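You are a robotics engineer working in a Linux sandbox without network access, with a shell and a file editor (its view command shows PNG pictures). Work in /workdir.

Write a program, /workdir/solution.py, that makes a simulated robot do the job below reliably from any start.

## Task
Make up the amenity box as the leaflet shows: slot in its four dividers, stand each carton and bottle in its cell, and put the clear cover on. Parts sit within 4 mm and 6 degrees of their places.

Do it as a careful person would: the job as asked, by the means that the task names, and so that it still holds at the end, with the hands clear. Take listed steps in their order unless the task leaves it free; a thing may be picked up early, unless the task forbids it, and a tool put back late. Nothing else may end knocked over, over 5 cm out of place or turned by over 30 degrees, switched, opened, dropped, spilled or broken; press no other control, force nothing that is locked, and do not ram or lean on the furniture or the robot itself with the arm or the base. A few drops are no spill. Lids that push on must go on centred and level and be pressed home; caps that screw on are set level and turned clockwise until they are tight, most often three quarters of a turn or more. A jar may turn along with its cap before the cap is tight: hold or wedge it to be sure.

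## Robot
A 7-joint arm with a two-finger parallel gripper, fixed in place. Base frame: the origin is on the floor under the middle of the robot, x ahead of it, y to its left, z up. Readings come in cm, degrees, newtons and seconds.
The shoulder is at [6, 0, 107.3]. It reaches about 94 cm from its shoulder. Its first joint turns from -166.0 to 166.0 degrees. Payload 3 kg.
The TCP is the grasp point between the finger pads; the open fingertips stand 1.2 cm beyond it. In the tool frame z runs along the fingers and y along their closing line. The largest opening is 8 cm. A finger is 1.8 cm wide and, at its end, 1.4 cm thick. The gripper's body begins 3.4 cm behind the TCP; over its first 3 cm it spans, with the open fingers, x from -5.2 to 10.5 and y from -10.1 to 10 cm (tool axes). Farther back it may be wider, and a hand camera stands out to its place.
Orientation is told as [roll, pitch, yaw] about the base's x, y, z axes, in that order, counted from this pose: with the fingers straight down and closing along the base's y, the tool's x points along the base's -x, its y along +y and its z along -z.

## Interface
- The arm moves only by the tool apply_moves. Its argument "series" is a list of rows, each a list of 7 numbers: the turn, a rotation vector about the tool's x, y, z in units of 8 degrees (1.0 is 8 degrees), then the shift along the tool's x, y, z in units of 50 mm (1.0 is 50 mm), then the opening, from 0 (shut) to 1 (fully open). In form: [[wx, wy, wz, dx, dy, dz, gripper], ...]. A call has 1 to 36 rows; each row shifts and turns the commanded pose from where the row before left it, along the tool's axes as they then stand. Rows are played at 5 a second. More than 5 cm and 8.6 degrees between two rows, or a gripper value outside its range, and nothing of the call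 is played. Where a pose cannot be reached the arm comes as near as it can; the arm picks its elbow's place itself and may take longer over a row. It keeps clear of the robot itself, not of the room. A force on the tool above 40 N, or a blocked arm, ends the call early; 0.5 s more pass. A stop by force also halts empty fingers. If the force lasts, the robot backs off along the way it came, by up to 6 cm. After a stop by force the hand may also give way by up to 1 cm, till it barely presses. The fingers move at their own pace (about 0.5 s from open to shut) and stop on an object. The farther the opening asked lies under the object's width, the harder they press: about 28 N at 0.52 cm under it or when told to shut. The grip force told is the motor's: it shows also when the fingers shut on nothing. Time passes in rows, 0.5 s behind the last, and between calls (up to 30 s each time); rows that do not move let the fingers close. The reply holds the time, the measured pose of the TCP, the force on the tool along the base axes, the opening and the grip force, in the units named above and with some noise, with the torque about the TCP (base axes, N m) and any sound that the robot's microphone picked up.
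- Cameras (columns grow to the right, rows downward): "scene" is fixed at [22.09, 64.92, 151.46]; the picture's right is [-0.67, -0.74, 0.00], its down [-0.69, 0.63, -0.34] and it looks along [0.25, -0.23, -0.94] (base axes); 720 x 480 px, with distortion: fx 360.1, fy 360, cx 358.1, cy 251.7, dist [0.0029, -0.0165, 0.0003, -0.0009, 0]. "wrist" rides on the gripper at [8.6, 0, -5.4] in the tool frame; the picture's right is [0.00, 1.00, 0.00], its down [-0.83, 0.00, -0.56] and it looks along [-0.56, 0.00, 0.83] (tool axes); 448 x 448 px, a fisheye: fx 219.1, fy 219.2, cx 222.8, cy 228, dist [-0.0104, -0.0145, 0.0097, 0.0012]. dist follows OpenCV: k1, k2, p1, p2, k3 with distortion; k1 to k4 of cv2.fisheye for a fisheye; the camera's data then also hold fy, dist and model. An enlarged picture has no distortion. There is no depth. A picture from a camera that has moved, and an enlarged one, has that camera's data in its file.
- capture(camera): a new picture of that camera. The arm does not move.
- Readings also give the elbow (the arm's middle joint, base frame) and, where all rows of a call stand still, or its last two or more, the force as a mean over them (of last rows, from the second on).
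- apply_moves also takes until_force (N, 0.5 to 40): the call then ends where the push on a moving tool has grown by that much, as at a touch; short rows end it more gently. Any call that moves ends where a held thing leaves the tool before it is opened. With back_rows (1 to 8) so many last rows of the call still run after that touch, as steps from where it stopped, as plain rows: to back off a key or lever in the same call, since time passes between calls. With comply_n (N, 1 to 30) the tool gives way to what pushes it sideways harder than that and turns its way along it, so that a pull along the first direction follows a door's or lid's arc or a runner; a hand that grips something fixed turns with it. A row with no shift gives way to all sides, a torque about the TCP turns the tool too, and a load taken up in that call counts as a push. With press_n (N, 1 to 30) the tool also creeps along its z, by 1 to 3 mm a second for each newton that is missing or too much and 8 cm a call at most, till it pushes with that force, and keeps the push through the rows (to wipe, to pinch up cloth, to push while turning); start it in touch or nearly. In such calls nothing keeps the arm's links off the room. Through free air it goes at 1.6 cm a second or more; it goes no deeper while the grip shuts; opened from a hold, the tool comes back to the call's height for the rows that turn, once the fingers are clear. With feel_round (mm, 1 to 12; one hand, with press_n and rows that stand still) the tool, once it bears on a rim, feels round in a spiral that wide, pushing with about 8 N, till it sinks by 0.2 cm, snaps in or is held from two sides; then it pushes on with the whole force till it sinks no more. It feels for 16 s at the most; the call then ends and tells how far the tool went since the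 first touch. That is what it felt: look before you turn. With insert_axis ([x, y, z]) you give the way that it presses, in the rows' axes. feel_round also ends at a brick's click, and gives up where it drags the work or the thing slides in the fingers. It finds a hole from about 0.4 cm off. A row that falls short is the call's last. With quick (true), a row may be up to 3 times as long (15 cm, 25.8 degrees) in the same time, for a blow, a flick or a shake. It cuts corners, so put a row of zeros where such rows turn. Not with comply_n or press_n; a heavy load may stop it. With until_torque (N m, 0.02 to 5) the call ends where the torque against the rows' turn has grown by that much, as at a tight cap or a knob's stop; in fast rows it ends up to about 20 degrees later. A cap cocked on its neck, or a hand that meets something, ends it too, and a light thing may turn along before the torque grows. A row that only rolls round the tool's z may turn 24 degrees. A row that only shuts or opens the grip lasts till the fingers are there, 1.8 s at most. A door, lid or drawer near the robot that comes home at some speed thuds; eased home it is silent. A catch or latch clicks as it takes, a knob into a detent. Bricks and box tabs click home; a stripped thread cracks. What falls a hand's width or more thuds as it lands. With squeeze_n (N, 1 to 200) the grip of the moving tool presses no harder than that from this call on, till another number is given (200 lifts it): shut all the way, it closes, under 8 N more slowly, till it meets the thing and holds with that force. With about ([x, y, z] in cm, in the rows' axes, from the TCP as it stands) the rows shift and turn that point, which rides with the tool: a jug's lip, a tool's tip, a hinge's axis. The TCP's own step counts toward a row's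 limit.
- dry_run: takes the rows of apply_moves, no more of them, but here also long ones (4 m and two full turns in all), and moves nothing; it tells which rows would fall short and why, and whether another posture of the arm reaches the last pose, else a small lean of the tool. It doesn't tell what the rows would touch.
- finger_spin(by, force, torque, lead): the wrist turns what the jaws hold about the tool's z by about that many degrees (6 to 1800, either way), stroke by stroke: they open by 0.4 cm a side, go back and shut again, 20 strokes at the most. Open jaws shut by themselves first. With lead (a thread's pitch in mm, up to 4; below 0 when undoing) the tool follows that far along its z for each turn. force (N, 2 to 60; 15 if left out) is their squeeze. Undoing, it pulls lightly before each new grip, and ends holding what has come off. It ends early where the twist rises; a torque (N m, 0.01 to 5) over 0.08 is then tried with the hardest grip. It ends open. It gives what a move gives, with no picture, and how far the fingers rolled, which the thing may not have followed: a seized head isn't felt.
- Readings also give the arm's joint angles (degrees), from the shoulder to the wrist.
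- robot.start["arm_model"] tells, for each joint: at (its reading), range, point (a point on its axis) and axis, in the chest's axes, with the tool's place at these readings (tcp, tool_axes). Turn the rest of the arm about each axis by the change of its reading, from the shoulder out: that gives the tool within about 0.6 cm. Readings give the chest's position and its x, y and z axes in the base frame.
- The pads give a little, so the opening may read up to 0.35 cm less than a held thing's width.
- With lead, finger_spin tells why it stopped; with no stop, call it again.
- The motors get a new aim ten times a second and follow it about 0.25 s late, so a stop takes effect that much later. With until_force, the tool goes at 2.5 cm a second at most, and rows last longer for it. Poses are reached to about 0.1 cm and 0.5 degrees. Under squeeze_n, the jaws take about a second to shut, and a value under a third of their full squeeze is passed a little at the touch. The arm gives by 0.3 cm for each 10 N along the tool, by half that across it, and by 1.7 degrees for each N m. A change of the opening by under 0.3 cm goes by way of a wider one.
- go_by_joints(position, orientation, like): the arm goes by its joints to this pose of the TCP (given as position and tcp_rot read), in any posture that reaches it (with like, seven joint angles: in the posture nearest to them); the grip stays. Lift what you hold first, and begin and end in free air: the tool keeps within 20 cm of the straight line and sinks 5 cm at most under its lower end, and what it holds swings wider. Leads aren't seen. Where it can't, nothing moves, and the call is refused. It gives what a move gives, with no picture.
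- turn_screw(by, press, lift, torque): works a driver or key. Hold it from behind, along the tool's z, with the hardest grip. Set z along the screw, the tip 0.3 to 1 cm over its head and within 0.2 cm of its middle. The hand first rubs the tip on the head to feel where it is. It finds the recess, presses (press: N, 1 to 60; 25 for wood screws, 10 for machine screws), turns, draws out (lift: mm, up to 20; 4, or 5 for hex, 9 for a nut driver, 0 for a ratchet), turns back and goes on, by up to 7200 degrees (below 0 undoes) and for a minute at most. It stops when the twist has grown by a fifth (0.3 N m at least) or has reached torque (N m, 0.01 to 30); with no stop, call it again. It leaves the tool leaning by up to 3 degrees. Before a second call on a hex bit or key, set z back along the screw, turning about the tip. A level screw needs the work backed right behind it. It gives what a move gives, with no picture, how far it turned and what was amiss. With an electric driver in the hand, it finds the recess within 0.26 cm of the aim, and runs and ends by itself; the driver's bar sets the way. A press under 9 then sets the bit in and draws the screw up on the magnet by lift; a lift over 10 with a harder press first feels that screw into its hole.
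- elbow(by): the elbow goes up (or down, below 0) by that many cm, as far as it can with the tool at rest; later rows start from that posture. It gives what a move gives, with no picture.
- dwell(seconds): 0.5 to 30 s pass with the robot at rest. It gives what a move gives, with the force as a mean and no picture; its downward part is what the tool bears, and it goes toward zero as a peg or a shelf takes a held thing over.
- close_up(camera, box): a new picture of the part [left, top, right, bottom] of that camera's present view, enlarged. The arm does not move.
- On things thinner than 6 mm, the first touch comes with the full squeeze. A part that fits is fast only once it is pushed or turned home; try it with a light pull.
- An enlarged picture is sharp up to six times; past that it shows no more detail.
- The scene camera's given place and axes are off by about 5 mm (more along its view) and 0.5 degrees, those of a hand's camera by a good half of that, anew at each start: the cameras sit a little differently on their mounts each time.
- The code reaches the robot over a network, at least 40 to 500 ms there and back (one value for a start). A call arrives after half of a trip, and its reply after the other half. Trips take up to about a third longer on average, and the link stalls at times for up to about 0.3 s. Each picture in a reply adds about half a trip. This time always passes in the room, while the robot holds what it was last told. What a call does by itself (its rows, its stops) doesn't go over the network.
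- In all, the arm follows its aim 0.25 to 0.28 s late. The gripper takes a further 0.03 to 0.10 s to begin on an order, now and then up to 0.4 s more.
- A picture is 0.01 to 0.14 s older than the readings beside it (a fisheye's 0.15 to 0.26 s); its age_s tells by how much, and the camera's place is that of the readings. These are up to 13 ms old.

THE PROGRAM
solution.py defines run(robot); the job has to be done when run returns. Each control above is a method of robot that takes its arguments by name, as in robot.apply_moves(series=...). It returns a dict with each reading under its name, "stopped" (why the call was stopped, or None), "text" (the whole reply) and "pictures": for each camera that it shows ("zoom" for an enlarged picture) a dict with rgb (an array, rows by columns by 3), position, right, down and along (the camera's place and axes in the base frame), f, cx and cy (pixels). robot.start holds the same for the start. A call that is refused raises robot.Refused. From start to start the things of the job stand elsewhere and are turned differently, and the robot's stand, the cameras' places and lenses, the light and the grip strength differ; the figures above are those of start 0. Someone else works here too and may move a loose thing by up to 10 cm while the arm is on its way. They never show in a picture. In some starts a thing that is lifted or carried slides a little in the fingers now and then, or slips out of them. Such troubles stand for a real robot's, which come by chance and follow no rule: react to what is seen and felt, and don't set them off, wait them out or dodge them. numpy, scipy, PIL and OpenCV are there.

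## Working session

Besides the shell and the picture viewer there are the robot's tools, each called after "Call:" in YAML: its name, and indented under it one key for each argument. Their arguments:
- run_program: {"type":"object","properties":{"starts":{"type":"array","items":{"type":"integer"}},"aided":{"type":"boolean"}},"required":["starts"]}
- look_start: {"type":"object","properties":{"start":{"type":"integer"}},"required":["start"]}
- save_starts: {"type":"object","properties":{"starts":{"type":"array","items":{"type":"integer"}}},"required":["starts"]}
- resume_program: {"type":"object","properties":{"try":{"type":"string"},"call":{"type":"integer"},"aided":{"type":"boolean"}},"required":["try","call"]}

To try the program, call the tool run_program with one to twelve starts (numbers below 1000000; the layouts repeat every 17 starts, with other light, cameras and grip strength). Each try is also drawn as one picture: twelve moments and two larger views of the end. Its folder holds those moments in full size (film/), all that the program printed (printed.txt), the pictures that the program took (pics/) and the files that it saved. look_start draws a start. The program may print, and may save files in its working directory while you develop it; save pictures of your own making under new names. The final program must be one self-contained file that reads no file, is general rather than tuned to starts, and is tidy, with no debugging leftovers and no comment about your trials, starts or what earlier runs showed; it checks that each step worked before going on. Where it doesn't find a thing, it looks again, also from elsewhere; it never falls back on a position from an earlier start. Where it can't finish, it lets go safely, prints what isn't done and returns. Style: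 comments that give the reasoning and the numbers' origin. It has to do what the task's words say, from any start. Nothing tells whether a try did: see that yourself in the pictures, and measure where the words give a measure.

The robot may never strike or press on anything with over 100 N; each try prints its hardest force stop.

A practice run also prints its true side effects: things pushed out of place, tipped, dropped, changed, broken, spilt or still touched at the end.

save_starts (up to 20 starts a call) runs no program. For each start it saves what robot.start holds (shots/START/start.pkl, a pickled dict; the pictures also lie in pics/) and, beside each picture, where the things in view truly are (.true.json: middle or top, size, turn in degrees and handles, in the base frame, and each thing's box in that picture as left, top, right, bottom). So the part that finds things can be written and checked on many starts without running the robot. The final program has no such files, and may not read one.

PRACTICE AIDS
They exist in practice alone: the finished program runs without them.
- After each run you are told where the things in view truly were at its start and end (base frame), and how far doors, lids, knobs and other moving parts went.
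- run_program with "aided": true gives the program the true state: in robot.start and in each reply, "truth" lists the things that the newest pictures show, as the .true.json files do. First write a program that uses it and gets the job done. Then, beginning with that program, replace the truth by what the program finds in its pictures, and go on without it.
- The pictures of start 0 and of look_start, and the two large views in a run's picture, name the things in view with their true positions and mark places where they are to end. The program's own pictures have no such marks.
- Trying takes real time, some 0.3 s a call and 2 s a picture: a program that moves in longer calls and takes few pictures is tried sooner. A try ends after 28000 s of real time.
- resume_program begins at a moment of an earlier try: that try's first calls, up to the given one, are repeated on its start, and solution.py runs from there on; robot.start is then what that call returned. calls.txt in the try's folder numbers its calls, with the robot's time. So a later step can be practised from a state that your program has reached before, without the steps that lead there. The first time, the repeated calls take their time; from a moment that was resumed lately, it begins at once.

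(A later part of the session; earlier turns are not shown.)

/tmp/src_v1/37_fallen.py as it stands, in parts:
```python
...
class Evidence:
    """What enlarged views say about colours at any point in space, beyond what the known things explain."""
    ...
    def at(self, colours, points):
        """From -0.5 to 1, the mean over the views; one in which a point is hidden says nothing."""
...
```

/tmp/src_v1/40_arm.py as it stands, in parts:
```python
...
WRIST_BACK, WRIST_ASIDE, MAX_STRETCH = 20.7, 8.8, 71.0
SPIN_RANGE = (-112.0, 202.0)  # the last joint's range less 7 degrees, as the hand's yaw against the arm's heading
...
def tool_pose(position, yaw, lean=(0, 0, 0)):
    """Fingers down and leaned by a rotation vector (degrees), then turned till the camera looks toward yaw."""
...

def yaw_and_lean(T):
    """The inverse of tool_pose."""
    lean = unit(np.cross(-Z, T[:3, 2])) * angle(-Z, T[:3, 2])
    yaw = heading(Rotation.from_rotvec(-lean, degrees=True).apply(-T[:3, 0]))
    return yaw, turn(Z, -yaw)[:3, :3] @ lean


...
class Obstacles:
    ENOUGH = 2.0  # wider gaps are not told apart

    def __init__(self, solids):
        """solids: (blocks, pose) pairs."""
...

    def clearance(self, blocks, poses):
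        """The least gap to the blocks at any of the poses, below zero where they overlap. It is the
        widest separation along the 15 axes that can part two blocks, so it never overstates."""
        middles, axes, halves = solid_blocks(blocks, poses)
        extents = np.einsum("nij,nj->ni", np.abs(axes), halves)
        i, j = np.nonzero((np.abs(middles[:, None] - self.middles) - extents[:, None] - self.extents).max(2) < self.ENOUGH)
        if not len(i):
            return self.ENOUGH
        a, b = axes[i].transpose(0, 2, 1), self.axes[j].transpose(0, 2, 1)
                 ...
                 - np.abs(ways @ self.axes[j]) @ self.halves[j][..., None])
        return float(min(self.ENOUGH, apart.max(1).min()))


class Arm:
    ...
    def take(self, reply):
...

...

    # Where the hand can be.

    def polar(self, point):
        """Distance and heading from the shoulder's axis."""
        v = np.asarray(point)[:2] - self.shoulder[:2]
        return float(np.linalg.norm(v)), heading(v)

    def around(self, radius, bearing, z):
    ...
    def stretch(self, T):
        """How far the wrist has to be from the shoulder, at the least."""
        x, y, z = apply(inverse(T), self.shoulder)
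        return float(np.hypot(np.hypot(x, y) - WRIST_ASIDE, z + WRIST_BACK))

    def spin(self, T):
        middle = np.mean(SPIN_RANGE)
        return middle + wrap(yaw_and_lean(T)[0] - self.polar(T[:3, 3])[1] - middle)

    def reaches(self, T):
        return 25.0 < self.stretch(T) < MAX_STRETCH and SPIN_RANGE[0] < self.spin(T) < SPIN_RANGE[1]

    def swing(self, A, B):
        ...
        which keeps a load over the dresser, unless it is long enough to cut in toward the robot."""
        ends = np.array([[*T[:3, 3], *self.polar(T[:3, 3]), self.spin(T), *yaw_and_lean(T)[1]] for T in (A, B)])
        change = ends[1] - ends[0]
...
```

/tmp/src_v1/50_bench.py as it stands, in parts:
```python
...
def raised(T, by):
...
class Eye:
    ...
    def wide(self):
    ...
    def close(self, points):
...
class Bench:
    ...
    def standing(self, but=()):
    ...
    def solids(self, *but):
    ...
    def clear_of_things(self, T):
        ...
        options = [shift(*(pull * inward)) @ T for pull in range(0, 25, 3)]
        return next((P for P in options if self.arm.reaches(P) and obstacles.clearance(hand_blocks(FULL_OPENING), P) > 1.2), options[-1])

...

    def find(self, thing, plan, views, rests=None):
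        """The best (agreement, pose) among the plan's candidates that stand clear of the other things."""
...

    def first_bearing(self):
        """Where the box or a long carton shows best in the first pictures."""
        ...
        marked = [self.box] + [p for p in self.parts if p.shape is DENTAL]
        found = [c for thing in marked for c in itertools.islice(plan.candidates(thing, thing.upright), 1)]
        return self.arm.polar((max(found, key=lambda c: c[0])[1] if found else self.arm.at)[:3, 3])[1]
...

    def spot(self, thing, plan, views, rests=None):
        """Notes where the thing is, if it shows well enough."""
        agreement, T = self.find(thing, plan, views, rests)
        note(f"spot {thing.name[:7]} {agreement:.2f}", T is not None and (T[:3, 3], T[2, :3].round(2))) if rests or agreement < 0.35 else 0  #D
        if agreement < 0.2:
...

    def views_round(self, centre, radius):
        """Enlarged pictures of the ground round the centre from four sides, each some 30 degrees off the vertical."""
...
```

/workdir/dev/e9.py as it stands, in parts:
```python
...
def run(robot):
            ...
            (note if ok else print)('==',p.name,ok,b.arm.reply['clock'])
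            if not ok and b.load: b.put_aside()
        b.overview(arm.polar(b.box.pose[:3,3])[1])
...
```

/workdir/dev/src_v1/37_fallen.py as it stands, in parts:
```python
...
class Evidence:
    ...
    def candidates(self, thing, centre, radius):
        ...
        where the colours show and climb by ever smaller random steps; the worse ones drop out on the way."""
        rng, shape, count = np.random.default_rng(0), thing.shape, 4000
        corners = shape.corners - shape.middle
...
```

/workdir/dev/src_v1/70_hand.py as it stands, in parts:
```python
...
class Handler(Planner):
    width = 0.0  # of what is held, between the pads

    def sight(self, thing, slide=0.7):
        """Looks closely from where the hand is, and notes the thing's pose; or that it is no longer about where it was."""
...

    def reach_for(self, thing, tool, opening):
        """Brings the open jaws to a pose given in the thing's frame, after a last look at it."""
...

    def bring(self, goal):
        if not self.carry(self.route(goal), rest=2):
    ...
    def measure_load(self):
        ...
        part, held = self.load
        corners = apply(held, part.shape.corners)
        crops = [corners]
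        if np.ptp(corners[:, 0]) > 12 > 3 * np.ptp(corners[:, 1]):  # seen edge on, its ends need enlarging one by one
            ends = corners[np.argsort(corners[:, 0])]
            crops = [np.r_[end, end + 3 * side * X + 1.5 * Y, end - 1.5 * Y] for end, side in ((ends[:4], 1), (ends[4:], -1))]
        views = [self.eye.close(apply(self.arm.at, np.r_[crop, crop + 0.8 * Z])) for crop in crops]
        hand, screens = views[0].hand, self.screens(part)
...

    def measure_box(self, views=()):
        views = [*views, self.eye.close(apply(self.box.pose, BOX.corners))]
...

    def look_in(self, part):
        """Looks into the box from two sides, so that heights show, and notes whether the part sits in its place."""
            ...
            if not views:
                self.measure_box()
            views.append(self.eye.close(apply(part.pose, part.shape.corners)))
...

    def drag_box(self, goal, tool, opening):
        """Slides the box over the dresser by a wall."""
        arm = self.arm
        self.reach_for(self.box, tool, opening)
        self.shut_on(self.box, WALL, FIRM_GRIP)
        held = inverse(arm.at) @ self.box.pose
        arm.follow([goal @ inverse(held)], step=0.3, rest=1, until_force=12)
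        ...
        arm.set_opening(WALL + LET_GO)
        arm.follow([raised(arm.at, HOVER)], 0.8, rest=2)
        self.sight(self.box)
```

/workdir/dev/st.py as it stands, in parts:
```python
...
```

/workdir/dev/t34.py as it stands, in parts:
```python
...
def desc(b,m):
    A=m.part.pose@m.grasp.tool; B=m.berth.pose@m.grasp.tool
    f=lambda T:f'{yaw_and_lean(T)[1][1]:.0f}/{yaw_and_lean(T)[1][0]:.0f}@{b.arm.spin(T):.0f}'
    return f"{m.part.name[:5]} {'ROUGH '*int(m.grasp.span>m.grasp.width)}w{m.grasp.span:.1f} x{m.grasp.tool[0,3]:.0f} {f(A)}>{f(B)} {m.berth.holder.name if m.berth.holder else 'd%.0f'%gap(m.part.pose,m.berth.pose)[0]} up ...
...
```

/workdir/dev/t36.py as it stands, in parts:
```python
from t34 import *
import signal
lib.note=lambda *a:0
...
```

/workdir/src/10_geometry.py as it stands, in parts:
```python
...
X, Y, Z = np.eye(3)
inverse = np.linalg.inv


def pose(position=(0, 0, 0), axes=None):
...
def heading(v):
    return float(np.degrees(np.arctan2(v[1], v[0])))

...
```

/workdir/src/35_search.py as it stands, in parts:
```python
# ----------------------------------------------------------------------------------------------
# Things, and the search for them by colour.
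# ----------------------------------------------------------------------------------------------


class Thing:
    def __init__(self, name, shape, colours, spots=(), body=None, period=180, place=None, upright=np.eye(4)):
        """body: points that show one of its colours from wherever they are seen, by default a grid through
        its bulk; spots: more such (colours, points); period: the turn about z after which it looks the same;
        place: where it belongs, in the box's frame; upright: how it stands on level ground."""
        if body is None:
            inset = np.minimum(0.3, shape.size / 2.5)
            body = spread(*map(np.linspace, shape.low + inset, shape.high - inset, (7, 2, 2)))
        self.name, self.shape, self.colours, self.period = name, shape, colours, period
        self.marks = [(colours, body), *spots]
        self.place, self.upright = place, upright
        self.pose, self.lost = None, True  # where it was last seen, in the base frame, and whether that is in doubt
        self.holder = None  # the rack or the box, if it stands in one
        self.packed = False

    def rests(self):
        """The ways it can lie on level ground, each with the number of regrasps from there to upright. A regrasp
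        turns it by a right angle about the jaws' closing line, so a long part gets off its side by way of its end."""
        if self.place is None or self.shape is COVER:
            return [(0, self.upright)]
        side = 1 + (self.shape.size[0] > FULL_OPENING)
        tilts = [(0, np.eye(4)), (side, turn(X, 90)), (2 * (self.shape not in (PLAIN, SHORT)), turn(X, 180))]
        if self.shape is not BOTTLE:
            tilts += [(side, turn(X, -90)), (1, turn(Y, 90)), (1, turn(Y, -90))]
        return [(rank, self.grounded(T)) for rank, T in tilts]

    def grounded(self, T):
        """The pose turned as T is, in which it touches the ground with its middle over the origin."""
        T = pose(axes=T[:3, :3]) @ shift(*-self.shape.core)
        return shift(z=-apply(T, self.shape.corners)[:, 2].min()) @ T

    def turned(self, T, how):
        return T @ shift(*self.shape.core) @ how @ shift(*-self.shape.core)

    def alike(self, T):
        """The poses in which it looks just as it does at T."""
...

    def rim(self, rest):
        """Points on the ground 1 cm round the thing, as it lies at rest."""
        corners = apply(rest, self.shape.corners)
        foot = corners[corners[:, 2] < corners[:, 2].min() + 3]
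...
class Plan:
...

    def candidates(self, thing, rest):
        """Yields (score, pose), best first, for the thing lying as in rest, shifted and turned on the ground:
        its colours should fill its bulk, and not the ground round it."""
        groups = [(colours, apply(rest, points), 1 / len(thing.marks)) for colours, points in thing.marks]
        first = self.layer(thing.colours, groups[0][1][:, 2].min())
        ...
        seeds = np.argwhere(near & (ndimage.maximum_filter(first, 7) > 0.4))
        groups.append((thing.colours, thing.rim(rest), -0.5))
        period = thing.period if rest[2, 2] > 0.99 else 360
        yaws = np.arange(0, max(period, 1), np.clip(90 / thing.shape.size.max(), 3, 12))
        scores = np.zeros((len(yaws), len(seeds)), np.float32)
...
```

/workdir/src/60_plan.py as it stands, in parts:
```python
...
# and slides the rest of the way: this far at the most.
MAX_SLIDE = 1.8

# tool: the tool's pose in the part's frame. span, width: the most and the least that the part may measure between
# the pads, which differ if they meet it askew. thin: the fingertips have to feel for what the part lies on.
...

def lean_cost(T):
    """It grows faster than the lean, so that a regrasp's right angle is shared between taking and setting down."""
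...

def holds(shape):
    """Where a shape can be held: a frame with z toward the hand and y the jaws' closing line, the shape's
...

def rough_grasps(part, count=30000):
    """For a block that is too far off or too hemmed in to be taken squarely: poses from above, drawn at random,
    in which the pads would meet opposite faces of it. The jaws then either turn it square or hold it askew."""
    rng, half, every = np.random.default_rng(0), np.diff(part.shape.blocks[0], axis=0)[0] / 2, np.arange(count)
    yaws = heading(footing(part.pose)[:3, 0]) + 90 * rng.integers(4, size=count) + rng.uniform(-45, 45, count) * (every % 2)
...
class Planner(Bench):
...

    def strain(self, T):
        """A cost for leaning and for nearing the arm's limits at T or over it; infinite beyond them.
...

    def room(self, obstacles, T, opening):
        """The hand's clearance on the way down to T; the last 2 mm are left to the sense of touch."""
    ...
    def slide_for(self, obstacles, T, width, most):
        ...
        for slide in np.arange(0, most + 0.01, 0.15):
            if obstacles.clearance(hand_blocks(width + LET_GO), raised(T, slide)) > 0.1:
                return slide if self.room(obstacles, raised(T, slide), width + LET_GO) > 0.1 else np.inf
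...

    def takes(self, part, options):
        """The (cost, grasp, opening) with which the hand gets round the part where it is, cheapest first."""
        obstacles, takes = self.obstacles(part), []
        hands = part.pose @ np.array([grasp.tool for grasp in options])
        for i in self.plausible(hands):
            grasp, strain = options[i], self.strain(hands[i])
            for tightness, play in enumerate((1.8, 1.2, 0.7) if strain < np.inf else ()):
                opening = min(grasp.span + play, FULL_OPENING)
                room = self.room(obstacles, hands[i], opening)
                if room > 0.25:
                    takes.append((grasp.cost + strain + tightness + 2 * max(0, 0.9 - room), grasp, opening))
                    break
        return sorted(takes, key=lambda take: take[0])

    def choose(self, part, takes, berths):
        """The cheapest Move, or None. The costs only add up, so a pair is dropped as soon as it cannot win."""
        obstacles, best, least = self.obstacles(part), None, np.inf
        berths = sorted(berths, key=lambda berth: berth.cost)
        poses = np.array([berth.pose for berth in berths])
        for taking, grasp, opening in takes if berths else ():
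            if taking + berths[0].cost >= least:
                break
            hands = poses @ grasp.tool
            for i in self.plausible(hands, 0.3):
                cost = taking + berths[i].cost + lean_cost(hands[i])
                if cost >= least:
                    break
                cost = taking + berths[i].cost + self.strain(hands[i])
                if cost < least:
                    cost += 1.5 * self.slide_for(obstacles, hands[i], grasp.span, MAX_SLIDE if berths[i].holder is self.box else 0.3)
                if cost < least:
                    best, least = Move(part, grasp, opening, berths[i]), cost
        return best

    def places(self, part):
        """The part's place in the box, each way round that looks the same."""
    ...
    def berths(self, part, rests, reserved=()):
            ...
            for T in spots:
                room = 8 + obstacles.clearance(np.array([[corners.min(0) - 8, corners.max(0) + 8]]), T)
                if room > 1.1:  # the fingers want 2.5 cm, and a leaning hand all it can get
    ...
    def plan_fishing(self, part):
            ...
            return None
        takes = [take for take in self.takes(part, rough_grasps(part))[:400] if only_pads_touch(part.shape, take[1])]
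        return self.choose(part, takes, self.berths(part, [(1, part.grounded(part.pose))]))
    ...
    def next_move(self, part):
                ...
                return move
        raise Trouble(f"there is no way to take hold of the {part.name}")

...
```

```bash
cd /workdir; python3 - <<'E'
import sys; sys.path.insert(0,'dev')
from ed import sub
sub('src/10_geometry.py',"    return float(np.degrees(np.arctan2(v[1], v[0])))","    return np.degrees(np.arctan2(v[..., 1], v[..., 0]))")
sub('src/40_arm.py','''def yaw_and_lean(T):
    """The inverse of tool_pose."""
    lean = unit(np.cross(-Z, T[:3, 2])) * angle(-Z, T[:3, 2])
    yaw = heading(Rotation.from_rotvec(-lean, degrees=True).apply(-T[:3, 0]))
    return yaw, turn(Z, -yaw)[:3, :3] @ lean
''','''def yaw_of(T):
    """The yaw that tool_pose takes to give T."""
    x, z = -T[..., :3, 0], -T[..., :3, 2]
    return heading(x - x[..., 2:] / (1.0001 + z[..., 2:]) * z)


def lean_of(T):
    """The lean that tool_pose takes to give T."""
    return turn(Z, -yaw_of(T))[:3, :3] @ unit(np.cross(-Z, T[:3, 2])) * angle(-Z, T[:3, 2])
''','''    # Where the hand can be.
''','''    # Where the hand can be. These take whole arrays of points or poses too.
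''','''        v = np.asarray(point)[:2] - self.shoulder[:2]
        return float(np.linalg.norm(v)), heading(v)
''','''        v = point[..., :2] - self.shoulder[:2]
        return np.linalg.norm(v, axis=-1), heading(v)
''','''        x, y, z = apply(inverse(T), self.shoulder)
        return float(np.hypot(np.hypot(x, y) - WRIST_ASIDE, z + WRIST_BACK))
''','''        x, y, z = np.einsum("...ij,...i->j...", T[..., :3, :3], self.shoulder - T[..., :3, 3])
        return np.hypot(np.hypot(x, y) - WRIST_ASIDE, z + WRIST_BACK)
''',"wrap(yaw_and_lean(T)[0] - self.polar(T[:3, 3])[1] - middle)","wrap(yaw_of(T) - self.polar(T[..., :3, 3])[1] - middle)",
"        return 25.0 < self.stretch(T) < MAX_STRETCH and SPIN_RANGE[0] < self.spin(T) < SPIN_RANGE[1]",
"""        stretch, spin = self.stretch(T), self.spin(T)
        return (stretch > 25) & (stretch < MAX_STRETCH) & (spin > SPIN_RANGE[0]) & (spin < SPIN_RANGE[1])""",
"*yaw_and_lean(T)[1]]","*lean_of(T)]")
s=open('src/60_plan.py').read()
def between(a,b,new):
    global s
    i=s.index(a); j=s.index(b,i); s=s[:i]+new+s[j:]
between('def lean_cost','def holds','')
between('    def strain','    def room','''    def strain(self, hands, slide=0.0):
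        """For each pose of the hand, a cost for leaning and for nearing the arm's limits there or over it. It is
        infinite beyond those, more than slide deep in the dresser, and where the wrist would come down to the
        dresser: with a lean over 72 degrees, or the fingers pointing more outward than down."""
        arm, places, down = self.arm, hands[..., :3, 3], -hands[..., 2, 2]
        outward = (hands[..., :2, 2] * unit(places[..., :2] - arm.shoulder[:2])).sum(-1)
        lowest = places[..., 2] + (hands[..., 2, :3] @ HAND_CORNERS.T).min(-1)
        lean = np.degrees(np.arccos(np.clip(down, -1, 1)))
        # The lean's cost grows faster than the lean, so that a regrasp's right angle is shared between its two ends.
        cost = (lean / 30 + (lean / 36) ** 2 + ((arm.spin(hands) - np.mean(SPIN_RANGE)) / 140) ** 4
                + np.maximum(0, arm.stretch(hands) - MAX_STRETCH + 2) / 2)
        for T in self.spoilt:  # within about 1 cm and 6 degrees
            cost = cost + 4 * (np.abs(hands - T) < [0.1, 0.1, 0.1, 1.0]).all((-2, -1))
        allowed = (lean < 72) & (outward < down + 0.02) & (lowest + slide > self.ground)
        return np.where(allowed & arm.reaches(hands) & arm.reaches(raised(hands, 8)), cost, np.inf)

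''')
between('        hands = part.pose @ np.array','    def places','''        hands = part.pose @ np.array([grasp.tool for grasp in options])
        costs = self.strain(hands) + [grasp.cost for grasp in options]
        for i in np.argsort(costs)[:np.isfinite(costs).sum()]:
            for tightness, play in enumerate((1.8, 1.2, 0.7)):
                opening = min(options[i].span + play, FULL_OPENING)
                room = self.room(obstacles, hands[i], opening)
                if room > 0.25:
                    takes.append((costs[i] + tightness + 2 * max(0, 0.9 - room), options[i], opening))
                    break
            if len(takes) == 500:
                break
        return sorted(takes, key=lambda take: take[0])

    def choose(self, part, takes, berths):
        """The cheapest Move, or None. The costs only add up, so a pair is dropped as soon as it cannot win."""
        obstacles, best, least = self.obstacles(part), None, np.inf
        poses, prices = np.array([berth.pose for berth in berths]), np.array([berth.cost for berth in berths])
        for taking, grasp, opening in takes if berths else ():
            hands, most = poses @ grasp.tool, 0.3 if grasp.span == grasp.width else 1.0
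            costs = taking + prices + self.strain(hands, most)
            for i in np.argsort(costs)[:40]:
                if costs[i] >= least:
                    break
                cost = costs[i] + 1.5 * self.slide_for(obstacles, hands[i], grasp.span, MAX_SLIDE if berths[i].holder is self.box else most)
                if cost < least:
                    best, least = Move(part, grasp, opening, berths[i]), cost
        return best

''')
open('src/60_plan.py','w').write(s)
sub('src/60_plan.py','rough_grasps(part))[:400] if','rough_grasps(part)) if',"MAX_SLIDE = 1.8\n","MAX_SLIDE = 1.8\nHAND_CORNERS = np.concatenate([spread(*b.T) for b in hand_blocks(0)])\n")
sub('dev/t34.py',"{yaw_and_lean(T)[1][1]:.0f}/{yaw_and_lean(T)[1][0]:.0f}","{lean_of(T)[1]:.0f}/{lean_of(T)[0]:.0f}")
E
python3 dev/t36.py > /tmp/o.txt 2>&1; grep -v "^ *29 \[" /tmp/o.txt | cut -c4-400
```

```text
58 3 60s TIMEOUT
58 8 2s left  w2.1 x0 -19/-3@-21>70/0@111 box upz
59 3 8s right ROUGH w3.5 x0 -0/-0@36>-0/-0@36 d20 upy | right w3.0 x0 0/-0@53>0/0@120 d2 upy | right
59 5 6s green w4.0 x3 -21/1@58>70/0@93 d12 upx | green w1.8 x9 -20/0@184>70/-0@74 box upz
59 7 2s sewin w2.3 x0 0/-0@82>0/-0@80 box upz
59 8 5s left  w2.7 x0 0/-4@54>-0/0@-52 d20 upy | left  w2.7 x0 45/-0@128>-45/-0@-5 box upz
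60 3 60s TIMEOUT
60 7 1s sewin w6.1 x0 46/-0@141>-45/-0@-24 box upz
62 1 2s groov w0.4 x0 0/-1@-13>-0/-0@159 box upz
62 10 1s cover w2.3 x0 -13/0@72>10/0@69 box upz
63 2 60s TIMEOUT
64 1 4s groov w3.2 x0 -14/-1@75>60/0@56 rack upx | groov w0.4 x6 45/-0@147>-45/-0@89 box upz
64 5 38s sewin w2.3 x-2 -0/-0@8>0/0@129 d11 upz | green w4.0 x0 26/4@72>-60/0@81 d26 upx | green w1.
64 7 21s sewin w6.1 x0 32/0@155>-30/0@12 d17 upz | sewin w2.3 x0 -37/-0@102>53/0@123 d4 upx | sewin 
65 1 6s groov w3.2 x2 29/-15@137>-60/-0@55 rack upx | groov w0.4 x9 -10/-0@-36>-10/0@135 rack upx | 
65 7 1s sewin w2.3 x0 0/1@3>0/0@3 box upz
66 2 0s left  w0.4 x0 -0/0@-26>0/-0@-13 box upz
66 5 3s green w4.0 x3 -30/0@34>60/-0@97 d14 upx | green w1.8 x6 45/0@8>-45/-0@-104 box upz
66 10 0s cover w2.3 x0 14/-0@14>-10/-0@-9 box upz
```

```bash
cd /workdir; sed -i 's/^import signal/import signal\nfrom builtins import print/' dev/t36.py; cat > dev/t37.py <<'E'
from t36 import *
for c in CASES:
    if f'{c[0][-2:]}:{c[1]}' not in sys.argv: continue
    b,p=case(*c); t0=time.time()
    def T(s):
        global t0; print(s,f'{time.time()-t0:.1f}s',flush=True); t0=time.time()
    tk=b.takes(p,square_grasps(p.shape)); T(f'takes {len(tk)}')
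    R=rough_grasps(p); T(f'rough {len(R)}')
    tk=b.takes(p,R); T(f'takes {len(tk)}')
    tk=[t for t in tk if only_pads_touch(p.shape,t[1])]; T(f'pads {len(tk)} {[round(t[0],1) for t in tk[:5]]}')
    B=b.berths(p,[(1,p.grounded(p.pose))]); T(f'berths {len(B)}')
    m=b.choose(p,tk[:10],B); T(m and desc(b,m))
E
timeout 500 python3 dev/t37.py 60:3 58:3 63:2 2>&1 | grep -v "^ *29 \["
```

```text
takes 0 1.4s
rough 24481 1.2s
takes 0 96.9s
pads 0 [] 0.0s
berths 230 0.3s
None 0.0s
takes 0 0.5s
rough 25656 1.3s
takes 5 30.5s
pads 5 [np.float64(7.2), np.float64(8.0), np.float64(8.2), np.float64(9.1), np.float64(13.9)] 0.0s
berths 128 0.3s
right ROUGH w3.7 x1 -0/-0@31>-0/-0@75 d12 upy 0.0s
takes 0 0.3s
rough 25518 1.0s
takes 12 125.6s
pads 12 [np.float64(4.4), np.float64(4.4), np.float64(4.4), np.float64(4.6), np.float64(4.6)] 0.0s
berths 146 0.4s
left  ROUGH w3.4 x1 -0/-0@24>-0/-0@25 d15 upy 0.0s
```

```bash
cd /workdir; python3 - <<'E'
import sys; sys.path.insert(0,'dev')
from ed import sub
sub('src/40_arm.py',"    ENOUGH = 2.0  # wider gaps are not told apart\n\n","",
'''    def clearance(self, blocks, poses):
        """The least gap to the blocks at any of the poses, below zero where they overlap. It is the
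        widest separation along the 15 axes that can part two blocks, so it never overstates."""''',
'''    def clearance(self, blocks, poses, enough=1.0):
        """The least gap to the blocks at any of the poses, below zero where they overlap; gaps over enough are not told
        apart. It is the widest separation along the 15 axes that can part two blocks, so it never overstates."""''',
"< self.ENOUGH)","< enough)","return self.ENOUGH","return enough","min(self.ENOUGH,","min(enough,")
sub('src/50_bench.py',"obstacles.clearance(hand_blocks(FULL_OPENING), P) > 1.2)","obstacles.clearance(hand_blocks(FULL_OPENING), P, 2) > 1.2)")
sub('src/60_plan.py',"corners.max(0) + 8]]), T)","corners.max(0) + 8]]), T, 2)",
'''            for tightness, play in enumerate((1.8, 1.2, 0.7)):
                opening = min(options[i].span + play, FULL_OPENING)
                room = self.room(obstacles, hands[i], opening)
                if room > 0.25:
''','''            if obstacles.clearance(hand_blocks(options[i].span + 0.7)[-4:], withdrawn(hands[i], 0.2), 0.2) < least:
                continue  # a quick test: not even the fingers have room
            for tightness, play in enumerate((1.8, 1.2, 0.7)):
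                opening = min(options[i].span + play, FULL_OPENING)
                room = self.room(obstacles, hands[i], opening)
                if room > least:
''','def takes(self, part, options):','def takes(self, part, options, least=0.2):',
'''gets round the part where it is, cheapest first."""''','''gets round the part where it is, with the least
        clearance given, cheapest first."""''','rough_grasps(part)) if','rough_grasps(part), 0.1) if','count=30000','count=20000',
"raised(T, slide)) > 0.1:","raised(T, slide), 0.2) > 0.1:")
sub('dev/t37.py','b.takes(p,R)','b.takes(p,R,.1)')
E
timeout 500 python3 dev/t37.py 60:3 58:3 63:2 2>&1 | grep -v "^ *29 \["
```

```text
takes 0 0.9s
rough 16371 1.0s
takes 0 12.3s
pads 0 [] 0.0s
berths 230 0.5s
None 0.0s
takes 0 0.1s
rough 17157 0.9s
takes 37 3.4s
pads 36 [np.float64(6.2), np.float64(6.7), np.float64(6.9), np.float64(7.0), np.float64(7.1)] 0.0s
berths 128 0.3s
right ROUGH w3.4 x1 -0/-0@20>-0/-0@63 d12 upy 0.0s
takes 0 0.1s
rough 17206 0.9s
takes 6 11.5s
pads 5 [np.float64(6.3), np.float64(7.8), np.float64(7.9), np.float64(8.8), np.float64(8.9)] 0.0s
berths 146 0.4s
left  ROUGH w3.5 x1 -4/9@24>-4/9@25 d15 upy 0.0s
```

```bash
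cd /workdir; cat > dev/top.py <<'E'
def topview(b,c,extra=(),R=14,k=22):
    im=np.full((2*R*k,2*R*k,3),255,np.uint8)
    def poly(blocks,T,col,w=1):
        for bl in blocks:
            P=apply(T,spread(*bl.T)); q=((P[:,:2]-c[:2])*[1,-1]+R)*k
            cv2.polylines(im,[cv2.convexHull(q.astype(np.int32))],True,col,w)
    for bl,T in b.solids(): poly(bl,T,(0,0,0))
    for bl,T,col in extra: poly(bl,T,col)
    return im
E
cat > dev/t38.py <<'E'
from t36 import *
exec(open('/workdir/dev/top.py').read())
c=[c for c in CASES if f'{c[0][-2:]}:{c[1]}'==sys.argv[1]][0]
b,p=case(*c); R=rough_grasps(p); O=b.obstacles(p); H=p.pose@np.array([g.tool for g in R]); s=b.strain(H)
I=[i for i in np.flatnonzero(np.isfinite(s)) if H[i,2,2]<-.999]
r=[b.room(O,H[i],R[i].span+.7) for i in I]; j=np.argsort(r)[::-1][:3]; print(len(I),np.array(r)[j],[(R[I[x]].span,H[I[x]][2,3]-b.ground) for x in j])
i=I[j[0]]; cv2.imwrite('/workdir/dev/a.png',topview(b,p.pose[:3,3],[(hand_blocks(R[i].span+.7),H[i],(0,0,255)),(p.shape.hulls,p.pose,(255,0,0))]))
E
python3 dev/t38.py 60:3 | tail -1
```

```text
2523 [0.251 0.249 0.233] [(np.float64(3.928636165009589), np.float64(1.8505344774417694)), (np.float64(4.092115139192934), np.float64(1.8490948031463859)), (np.float64(3.779112659874783), np.float64(1.8509406114165188))]
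```

View /workdir/dev/a.png

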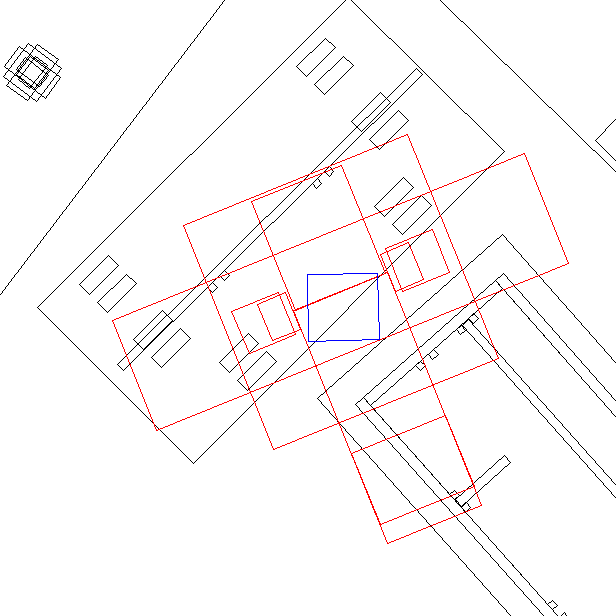

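```bash
cd /workdir; sed -i 's/p.pose)\]))$/p.pose)],R=7,k=36)[:,:])/; s/(p.shape.hulls,p.pose,(255,0,0))\]))/(p.shape.hulls,p.pose,(255,0,0))],7,36))/' dev/t38.py; python3 dev/t38.py 58:3 | tail -1
```

```text
3308 [-0.095 -0.103 -0.118] [(np.float64(3.42227644055033), np.float64(3.35265133098747)), (np.float64(3.4174903105505416), np.float64(3.3875841533766504)), (np.float64(3.472357189919488), np.float64(3.4823470801788545))]
```

View /workdir/dev/a.png

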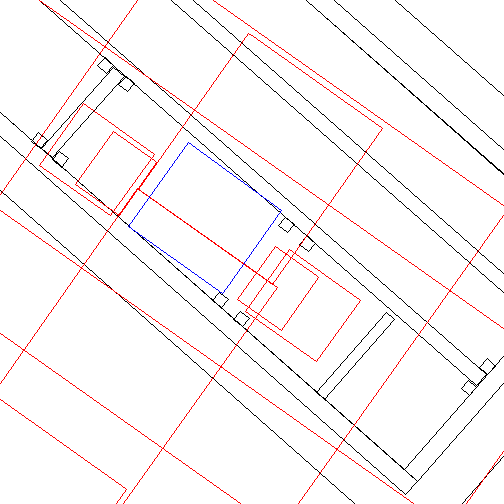

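```bash
cd /workdir; python3 - <<'E'
import sys; sys.path.insert(0,'dev')
from ed import sub
def edit(f):
    global s,F; F='src/'+f; s=open(F).read()
def between(a,b,new):
    global s
    i=s.index(a); j=s.index(b,i) if b else len(s); s=s[:i]+new+s[j:]; open(F,'w').write(s)
edit('50_bench.py')
between('    def find(self','    def first_bearing','''    def find(self, thing, plan, views):
        """The best (agreement, pose) among the plan's candidates that stand clear of the other things."""
        obstacles, found = self.obstacles(thing), [(0.0, None)]
        clear = (T for _, T in itertools.islice(plan.candidates(thing), 200)
                 if (self.top is None or self.on_dresser(thing.shape, T, -5)) and obstacles.clearance(thing.shape.hulls, T) > -0.8)
        for T in itertools.islice(clear, 4):
            for yaw in (0, 180) if thing.period == 360 else (0,):  # colours may not tell its ends apart
                middle = pose(apply(T, thing.shape.middle))
                found.append(self.judge(thing, views, middle @ turn(Z, yaw) @ inverse(middle) @ T))
        return max(found, key=lambda f: f[0])

''')
between('    def views_round',None,'''    def evidence(self, part, views):
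        top, (length, depth) = self.top
        known = [(t.shape, t.pose, () if t.shape in (LEAFLET, COVER) else t.colours) for t in self.standing([part])]
        return Evidence(views, [(Shape([block(2 * length, 2 * depth, (-5, 0))], pitch=50), top, ("wood",)), *known])

    def locate(self, part, views, centre, radius):
        """Notes where a part is that may lie in any way within radius of the centre, if it shows well enough."""
        shape, screens = part.shape, self.screens(part)

        def refined(T, sway):
            turns = np.degrees(sway / shape.lever) * [1, 1, bool(part.period)]
            T, share = fit(views, shape, T, (*[0.7 * sway] * 3, *turns), screens, T @ shift(*shape.core))
            return share * np.sqrt(part.looks(views, T, screens)), T

        guesses = itertools.islice(self.evidence(part, views).candidates(part, centre, radius), 12)
        agreement, T = max((refined(T, 0.55) for _, T in guesses), key=lambda found: found[0])
        note(f"locate {part.name[:7]} {agreement:.2f}", T[:3, 3] - self.ground * Z, (T[2, :3] * 10).round())  #D
        if agreement < 0.33:  # a part that is there scores 0.45 or more
            return False
        T = max((refined(way, 0.4)[1] for way in part.lookalikes(T)), key=lambda way: support(views, shape, way, screens))
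        if not part.period:  # of a round part's many closing lines, one should be level
            T = T @ turn(Z, heading(T[2]))
        part.holder = None  # and the fit may leave it up to 2 mm deep in what it lies on
        self.move(part, raised(T, np.clip(-self.obstacles(part).clearance(shape.hulls, T), 0, 0.2)))
        note("   ->", apply(part.pose, shape.middle) - self.ground * Z, part.pose[2, :3] * 10)  #D
        return True

    def look_for(self, thing, T, radius):
        """Looks for the thing within radius of T, from four sides and some 30 degrees off the vertical, and notes
        where it is. False if it does not show."""
        centre, corners = np.r_[apply(T, thing.shape.middle)[:2], self.ground], apply(T, thing.shape.corners)
        field = centre + circle(radius + thing.shape.size.max() / 3, 0)
        height = 22 if thing.lost else max(22, corners[:, 2].max() - self.ground + 9)
        bearing, views = self.arm.polar(centre)[1], []
        for spin in sorted((-80, 0, 80, 170), reverse=bool(self.arm.spin(self.arm.at) > 45)):
            self.go(self.clear_of_things(tool_pose(centre - 7 * turn(Z, bearing + spin)[:3, 0] + height * Z, bearing + spin)))
            views.append(self.eye.close(field if thing.lost else np.r_[field, corners]))
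        if thing in self.parts:
            return self.locate(thing, views, centre, radius + 6)
        return self.spot(thing, Plan(views, centre, radius + 6), views)

    def search(self, thing):
        """Looks for a thing that is not where it was: 12 cm round there, then over the whole dresser."""
        if thing.pose is not None and self.look_for(thing, thing.pose, 12):
            return
        centre = self.box.pose[:3, 3]
        wides, closes = zip(*[self.overview(self.arm.polar(centre)[1] + d) for d in (-45, -27, -9, 9, 27, 45)])
        if thing in self.parts:
            guesses = [T for score, T in self.evidence(thing, closes).candidates(thing, centre, 65) if score > 0.03]
            for _ in range(3):
                if guesses and self.look_for(thing, guesses[0], 8):
                    return
                guesses = [T for T in guesses if gap(T, guesses[0])[0] > 10]
        elif self.spot(thing, Plan(wides, centre, 65), closes):
            return
        raise Trouble(f"the {thing.name} is nowhere to be seen")
''')
sub('src/50_bench.py','plan.candidates(thing, thing.upright), 1)','plan.candidates(thing), 1)','def spot(self, thing, plan, views, rests=None):','def spot(self, thing, plan, views):','self.find(thing, plan, views, rests)','self.find(thing, plan, views)','if rests or agreement < 0.35','if thing.pose is not None or agreement < 0.35')
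sub('src/35_search.py','''    def candidates(self, thing, rest):
        """Yields (score, pose), best first, for the thing lying as in rest, shifted and turned on the ground:
        its colours should fill its bulk, and not the ground round it."""
''','''    def candidates(self, thing):
        """Yields (score, pose), best first, for the thing standing upright on the ground:
        its colours should fill its bulk, and not the ground round it."""
        rest = thing.upright
''','thing.rim(rest)','thing.rim()','''        period = thing.period if rest[2, 2] > 0.99 else 360
        yaws = np.arange(0, max(period, 1),''','''        yaws = np.arange(0, max(thing.period, 1),''','''    def rim(self, rest):
        """Points on the ground 1 cm round the thing, as it lies at rest."""
        corners = apply(rest, self.shape.corners)''','''    def rim(self):
        """Points on the ground 1 cm round the thing, as it stands upright."""
        corners = apply(self.upright, self.shape.corners)''')
sub('src/10_geometry.py','inverse = np.linalg.inv\n','inverse = np.linalg.inv\nrng = np.random.default_rng(0)\n')
sub('src/37_fallen.py','rng, shape, count = np.random.default_rng(0), thing.shape, 4000','shape, count = thing.shape, 4000')
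sub('src/60_plan.py','rng, half, every = np.random.default_rng(0), np.diff','half, every = np.diff')

edit('70_hand.py')
between('    width = 0.0','    def sight','''    grasp = None  # the last one taken

''')
between('    def reach_for','    def bring','''    def mishap(self, thing, hand, what):
        """Notes that the hand's pose did not work out, and that the thing needs a new look."""
        self.spoilt, thing.lost = (*self.spoilt, hand), True
        return Trouble(what)

    def take_hold(self, thing, grasp, opening):
        """Brings the open jaws round the thing, after a last look from 4 cm over it, and shuts them."""
        arm, goal = self.arm, thing.pose @ grasp.tool
        over = max(0.3, apply(thing.pose, thing.shape.corners)[:, 2].max() - goal[2, 3])
        arm.grip = opening / FULL_OPENING
        self.go(withdrawn(goal, over + 4.2))
        self.sight(thing)
        goal = thing.pose @ grasp.tool
        arm.follow([withdrawn(goal, over + 2.2)] * 2)
        if arm.follow([withdrawn(goal, 0.4 * grasp.thin)], step=0.4, rest=1, until_force=6) and grasp.thin:
            arm.follow([withdrawn(goal, -0.25)], step=0.08, until_force=TOUCH - 1)
        note("reach", untwist(inverse(goal) @ arm.at)[:3] * 10, arm.force) if grasp.thin or gap(arm.at, goal)[0] > 0.2 else 0  #D
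        if gap(arm.at, goal)[0] > 0.4:
            arm.follow([withdrawn(goal, over + 2.2)], 0.8)
            raise self.mishap(thing, goal, f"the hand touched something on its way to the {thing.name}")
        arm.set_opening(0, squeeze_n=SOFT_GRIP if thing.shape in SOFT else FIRM_GRIP)
        arm.play(arm.still(2))
        note(f"closed {arm.opening} of {grasp.span:.2f}")  #D
        if not max(0.15, grasp.width - 0.45) < arm.opening < grasp.span + 0.25:  # the pads give by up to 0.35
            arm.set_opening(opening)
            arm.follow([withdrawn(goal, over + 2.2)], 0.8)
            raise self.mishap(thing, goal, f"the jaws did not shut on the {thing.name}")
        self.grasp = grasp

    def pick(self, part, grasp, opening):
        arm = self.arm
        self.take_hold(part, grasp, opening)
        # The pads centre the part between them and square it up; the rest of the landing's error stays.
        off = untwist(inverse(arm.at) @ part.pose @ grasp.tool) * [1, 0, 1, 0, 1, 0]
        self.load, part.holder, part.packed = (part, twist(off) @ inverse(grasp.tool)), None, False
        self.carry([withdrawn(arm.at, 1.2)], 0.4)  # slowly out of a clip or slot
        self.carry(self.route(arm.at)[:1])

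    def carry(self, path, step=3.0, **options):
        """As Arm.follow, and makes sure that the part is still held."""
        arm = self.arm
        arrived = arm.follow(path, step, **options)
        if arm.opening < max(0.15, self.grasp.width - 0.5) or "left the tool" in (arm.reply["stopped"] or ""):
            (part, held), self.load = self.load, None
            part.pose, part.lost = arm.at @ held, True
            note("SLIP", part.name, part.pose[:3, 3] - self.ground * Z, arm.reply["clock"])  #D
            arm.set_opening(self.grasp.span + LET_GO)
            raise Trouble(f"the {part.name} slipped out of the fingers")
        return arrived

''')
between('        corners = apply(held, part.shape.corners)','        views = [self.eye.close(apply(self.arm.at, np.r_[crop','''        corners = apply(held, part.shape.corners)
        crops = [corners]
        if part.shape.size[0] > 12 > 3 * np.ptp(corners[:, 1]):  # seen edge on, its ends need enlarging one by one
            crops = [np.r_[end, end + 3 * side * held[:3, 0] + 1.5 * Y, end - 1.5 * Y] for end, side in ((corners[:4], 1), (corners[4:], -1))]
''')
between('    def measure_box','    def look_in','''    def measure(self, holder, views=()):
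        """Measures where the box or the rack stands, with the hand over it."""
        views = [*views, self.eye.close(apply(holder.pose, holder.shape.corners))]
        T, share = refit(views, holder.shape, holder.pose, (0.12, 0.12, 0, 0, 0, 0.6), (0.8, 0.8, 0, 0, 0, 3), self.screens(holder))
        note(f"{holder.name} {share:.2f}", untwist(inverse(holder.pose) @ T)[[0, 1, 5]] * [10, 10, 57.3])  #D
        if share < 0.45:
            holder.lost = True
            raise Trouble(f"the {holder.name} is no longer where it was")
        self.move(holder, T)

    def put_in(self, holder, place):
        """Lowers the held part into a place in the box or the rack, given in that one's frame, and lets go."""
        arm, part = self.arm, self.load[0]

        def hand_at(height, aside=0.0):
            return raised(holder.pose @ place @ shift(y=aside), height) @ inverse(self.load[1])

        # Heights over its seat: where the part meets the holder's walls, its tallest content, and anything at all.
        seat = apply(holder.pose @ place, part.shape.corners)[:, 2].min()
        tops = [apply(t.pose, t.shape.corners)[:, 2].max() - seat for t in (holder, *self.parts) if holder in (t, t.holder)]
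        walls, over = tops[0], max(tops)
        entry = walls if holder is self.rack or part.shape in (PLAIN, GROOVED) else over if part.shape is COVER else SHEET_HEIGHT
        self.bring(hand_at(over + 2.5))
        self.measure(holder, self.measure_load())
        for aside in (0, 0, 0.1, -0.1):  # a slot takes a part from about 1 mm off
            self.carry([hand_at(over + 1.0)] * 2)
            self.carry([hand_at(entry + 0.8)], 0.4, rest=1, until_force=TOUCH)
            self.measure(holder, self.measure_load())
            slide = self.slide_for(self.obstacles(), hand_at(0), self.grasp.span, MAX_SLIDE + 0.3 if holder is self.box else 0.5)
            if slide == np.inf:
                break
            self.carry([hand_at(entry + 0.5, aside)], 0.2)
            inside = max(slide, walls - 0.7)
            for _ in range(2):  # the slot's lead-in may push hard enough for one stop
                if self.carry([hand_at(inside, aside)], 0.1, until_force=TOUCH):
                    break
                note("stop", arm.force, arm.reply["torque"])  #D
            self.measure_load()
            miss = apply(arm.at @ self.load[1], part.shape.corners) - apply(raised(holder.pose @ place, inside), part.shape.corners)
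            note(f"slide {slide:.2f} high {miss[:, 2].min():.2f} {miss[:, 2].max():.2f}", arm.force)  #D
            if miss[:, 2].max() > 0.4:
                continue
            if slide < inside:
                self.carry([hand_at(slide or -0.15, aside)], 0.2, until_force=TOUCH)
                note("end", (inverse(holder.pose @ place) @ arm.at @ self.load[1])[:3, 3] * 10, arm.force)  #D
            if part.shape is COVER:
                self.carry([raised(arm.at, -0.6)], 0.1, until_force=PRESS_HOME - TOUCH)
                note("pressed", (inverse(holder.pose @ place) @ arm.at @ self.load[1])[:3, 3] * 10, arm.force)  #D
            part.holder = holder
            return self.let_go(holder.pose @ place)
        self.spoilt = (*self.spoilt, hand_at(0))
        raise Trouble(f"the {part.name} does not go into the {holder.name} as it is held")

    def set_down(self, T):
        """Lowers the held part till it touches the dresser at T, and lets go."""
        self.bring(raised(T, 2.5) @ inverse(self.load[1]))
        self.measure_load()
        goal = T @ inverse(self.load[1])
        if self.carry([raised(goal, 1.0)], 0.4, rest=1, until_force=TOUCH):
            self.carry([raised(goal, -0.4)], 0.1, until_force=TOUCH)
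        note("set down", (self.arm.at - goal)[:3, 3] * 10, self.arm.force)  #D
        self.let_go(T)

    def let_go(self, T):
        """Opens just enough, and draws the fingers up off the part, which is expected to settle at T."""
        arm, part = self.arm, self.load[0]
        arm.set_opening(max(arm.opening, self.grasp.width) + LET_GO)
        part.pose, self.load = T, None
        arm.follow([withdrawn(arm.at, 2.5 + max(0, apply(T, part.shape.corners)[:, 2].max() - arm.at[2, 3]))], 0.8)

''')
between('    def drag_box','        held = inverse(arm.at) @ self.box.pose','''    def drag_box(self, goal, tool, opening):
        """Slides the box over the dresser by a wall."""
        arm = self.arm
        self.take_hold(self.box, Grasp(tool, WALL, WALL, False, 0), opening)
''')
sub('src/70_hand.py','self.measure_box()','self.measure(self.box)','raised(arm.at, HOVER)','raised(arm.at, 4.5)')
open('src/80_main.py','w').write('''# ----------------------------------------------------------------------------------------------
# The job.
# ----------------------------------------------------------------------------------------------

MAX_STEPS = 30  # for one part: it takes two if all goes well, and up to six more to recover from a fall
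MAX_REPEATS = 4  # of the same trouble with one part


class Packer(Handler):
    def advance(self, part):
        """Takes the next step toward having the part in its place, whatever state things are in."""
        doubtful = [t for t in (self.box, part.holder, part) if t and t.lost]
        if self.rack.lost and part in self.parts[:len(IN_RACK)]:
            doubtful = [self.rack]
        if doubtful:
            self.search(doubtful[0])
        elif self.load:
            self.unload(part)
        elif part.holder is self.box:
            self.look_in(part)
        elif plan := self.plan_dragging():
            self.drag_box(*plan)
        else:
            self.perform(self.next_move(part))

    def perform(self, move):
        part, (_, T, holder) = move.part, move.berth
        place = holder and inverse(holder.pose) @ T
        note("MOVE", part.name, move.grasp.tool[:3, 3], f"w{move.grasp.span:.1f}/{move.opening:.1f}", lean_of(part.pose @ move.grasp.tool)[:2], lean_of(T @ move.grasp.tool)[:2], holder and holder.name, T[2, :3].round())  #D
        if not self.load:
            self.pick(part, move.grasp, move.opening)
        if holder:
            self.put_in(holder, place)
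        else:
            self.set_down(T)
        if holder is not self.box and not self.look_for(part, part.pose, 4):
            part.holder, part.lost = None, True
            raise Trouble(f"the {part.name} did not stay where it was set down")

    def unload(self, wanted=None):
        """After a setback with a part in the hand: packs it if it is wanted and the grasp still allows, else sets it down."""
        part, held = self.load
        part.pose = self.arm.at @ held
        berths = self.berths(part, [*part.rests(), (3, part.grounded(part.pose))]) + self.places(part) * (part is wanted)
        move = self.choose(part, [(0, self.grasp._replace(tool=inverse(held)), self.arm.opening)], berths)
        if not move:
            raise Trouble(f"there is nowhere to set the {part.name} down")
        self.perform(move)

    def pack(self, part):
        troubles = collections.Counter()
        for _ in range(MAX_STEPS):
            try:
                self.advance(part)
            except (Trouble, self.robot.Refused) as trouble:
                print(f"{part.name}: {trouble}")
                troubles[str(trouble)] += 1
            if part.packed or MAX_REPEATS in troubles.values():
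                break
        return part.packed
''')
sub('src/60_plan.py','''        raise Trouble(f"there is no way to take hold''','''        part.lost = True
        raise Trouble(f"there is no way to take hold''')
E
cat > dev/e13.py <<'E'
# injected drops: each part of DROPS is let go once on its way, and then has to be recovered
def topple(b,p,frac):
    arm=b.arm; m=b.next_move(p)
    if m.part is not p: return
    b.pick(p,m.grasp,m.opening); held=b.load[1]
    path=b.route(raised(m.berth.pose,6)@inverse(held)); path=path[:int(frac*(len(path)-2))+1]
    path=path+[shift(z=-1)@path[-1]@turn(X,TILT*R.choice([-1,1]))]
    rows=[r for r,_ in arm.rows(path,3)][:30]; arm.play(rows+arm.still(1)); arm.set_opening(m.grasp.span+1.5)
    p.pose,p.lost,b.load=arm.at@held,True,None
R=np.random.default_rng(5); TILT=25
def run(robot):
    global R
    R=np.random.default_rng(int(robot.start['pictures']['scene']['f']*1000))
    b=Packer(Counted(robot)); arm=b.arm
    try:
        b.survey(); save(b,'survey')
        for k in ORDER:
            p=b.parts[k]
            if k in DROPS and not p.lost:
                try:
                    if plan:=b.plan_dragging(): b.drag_box(*plan)
                    topple(b,p,R.uniform(0,.6))
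                except Trouble as e: print('topple',e)
            ok=b.pack(p)
            (note if ok else print)('==',p.name,ok,b.arm.reply['clock'])
            if not ok and b.load: b.unload()
        b.overview(arm.polar(b.box.pose[:3,3])[1])
    except Trouble as e:
        print('TROUBLE',e); b.eye.wide()
    finally: dump()
E
echo "ORDER=[0,1,2,4,6,8]; DROPS=[0,2,4,6,8]" > /tmp/cfg.py; sed -i 's/b.put_aside()/b.unload()/; /^MAX_STEPS=6/d' dev/e9.py; dev/build.sh dev/h.py /tmp/cfg.py dev/e13.py; python3 -m pyflakes solution.py 2>&1 | head
```

```text
python3.13: No module named pyflakes
```

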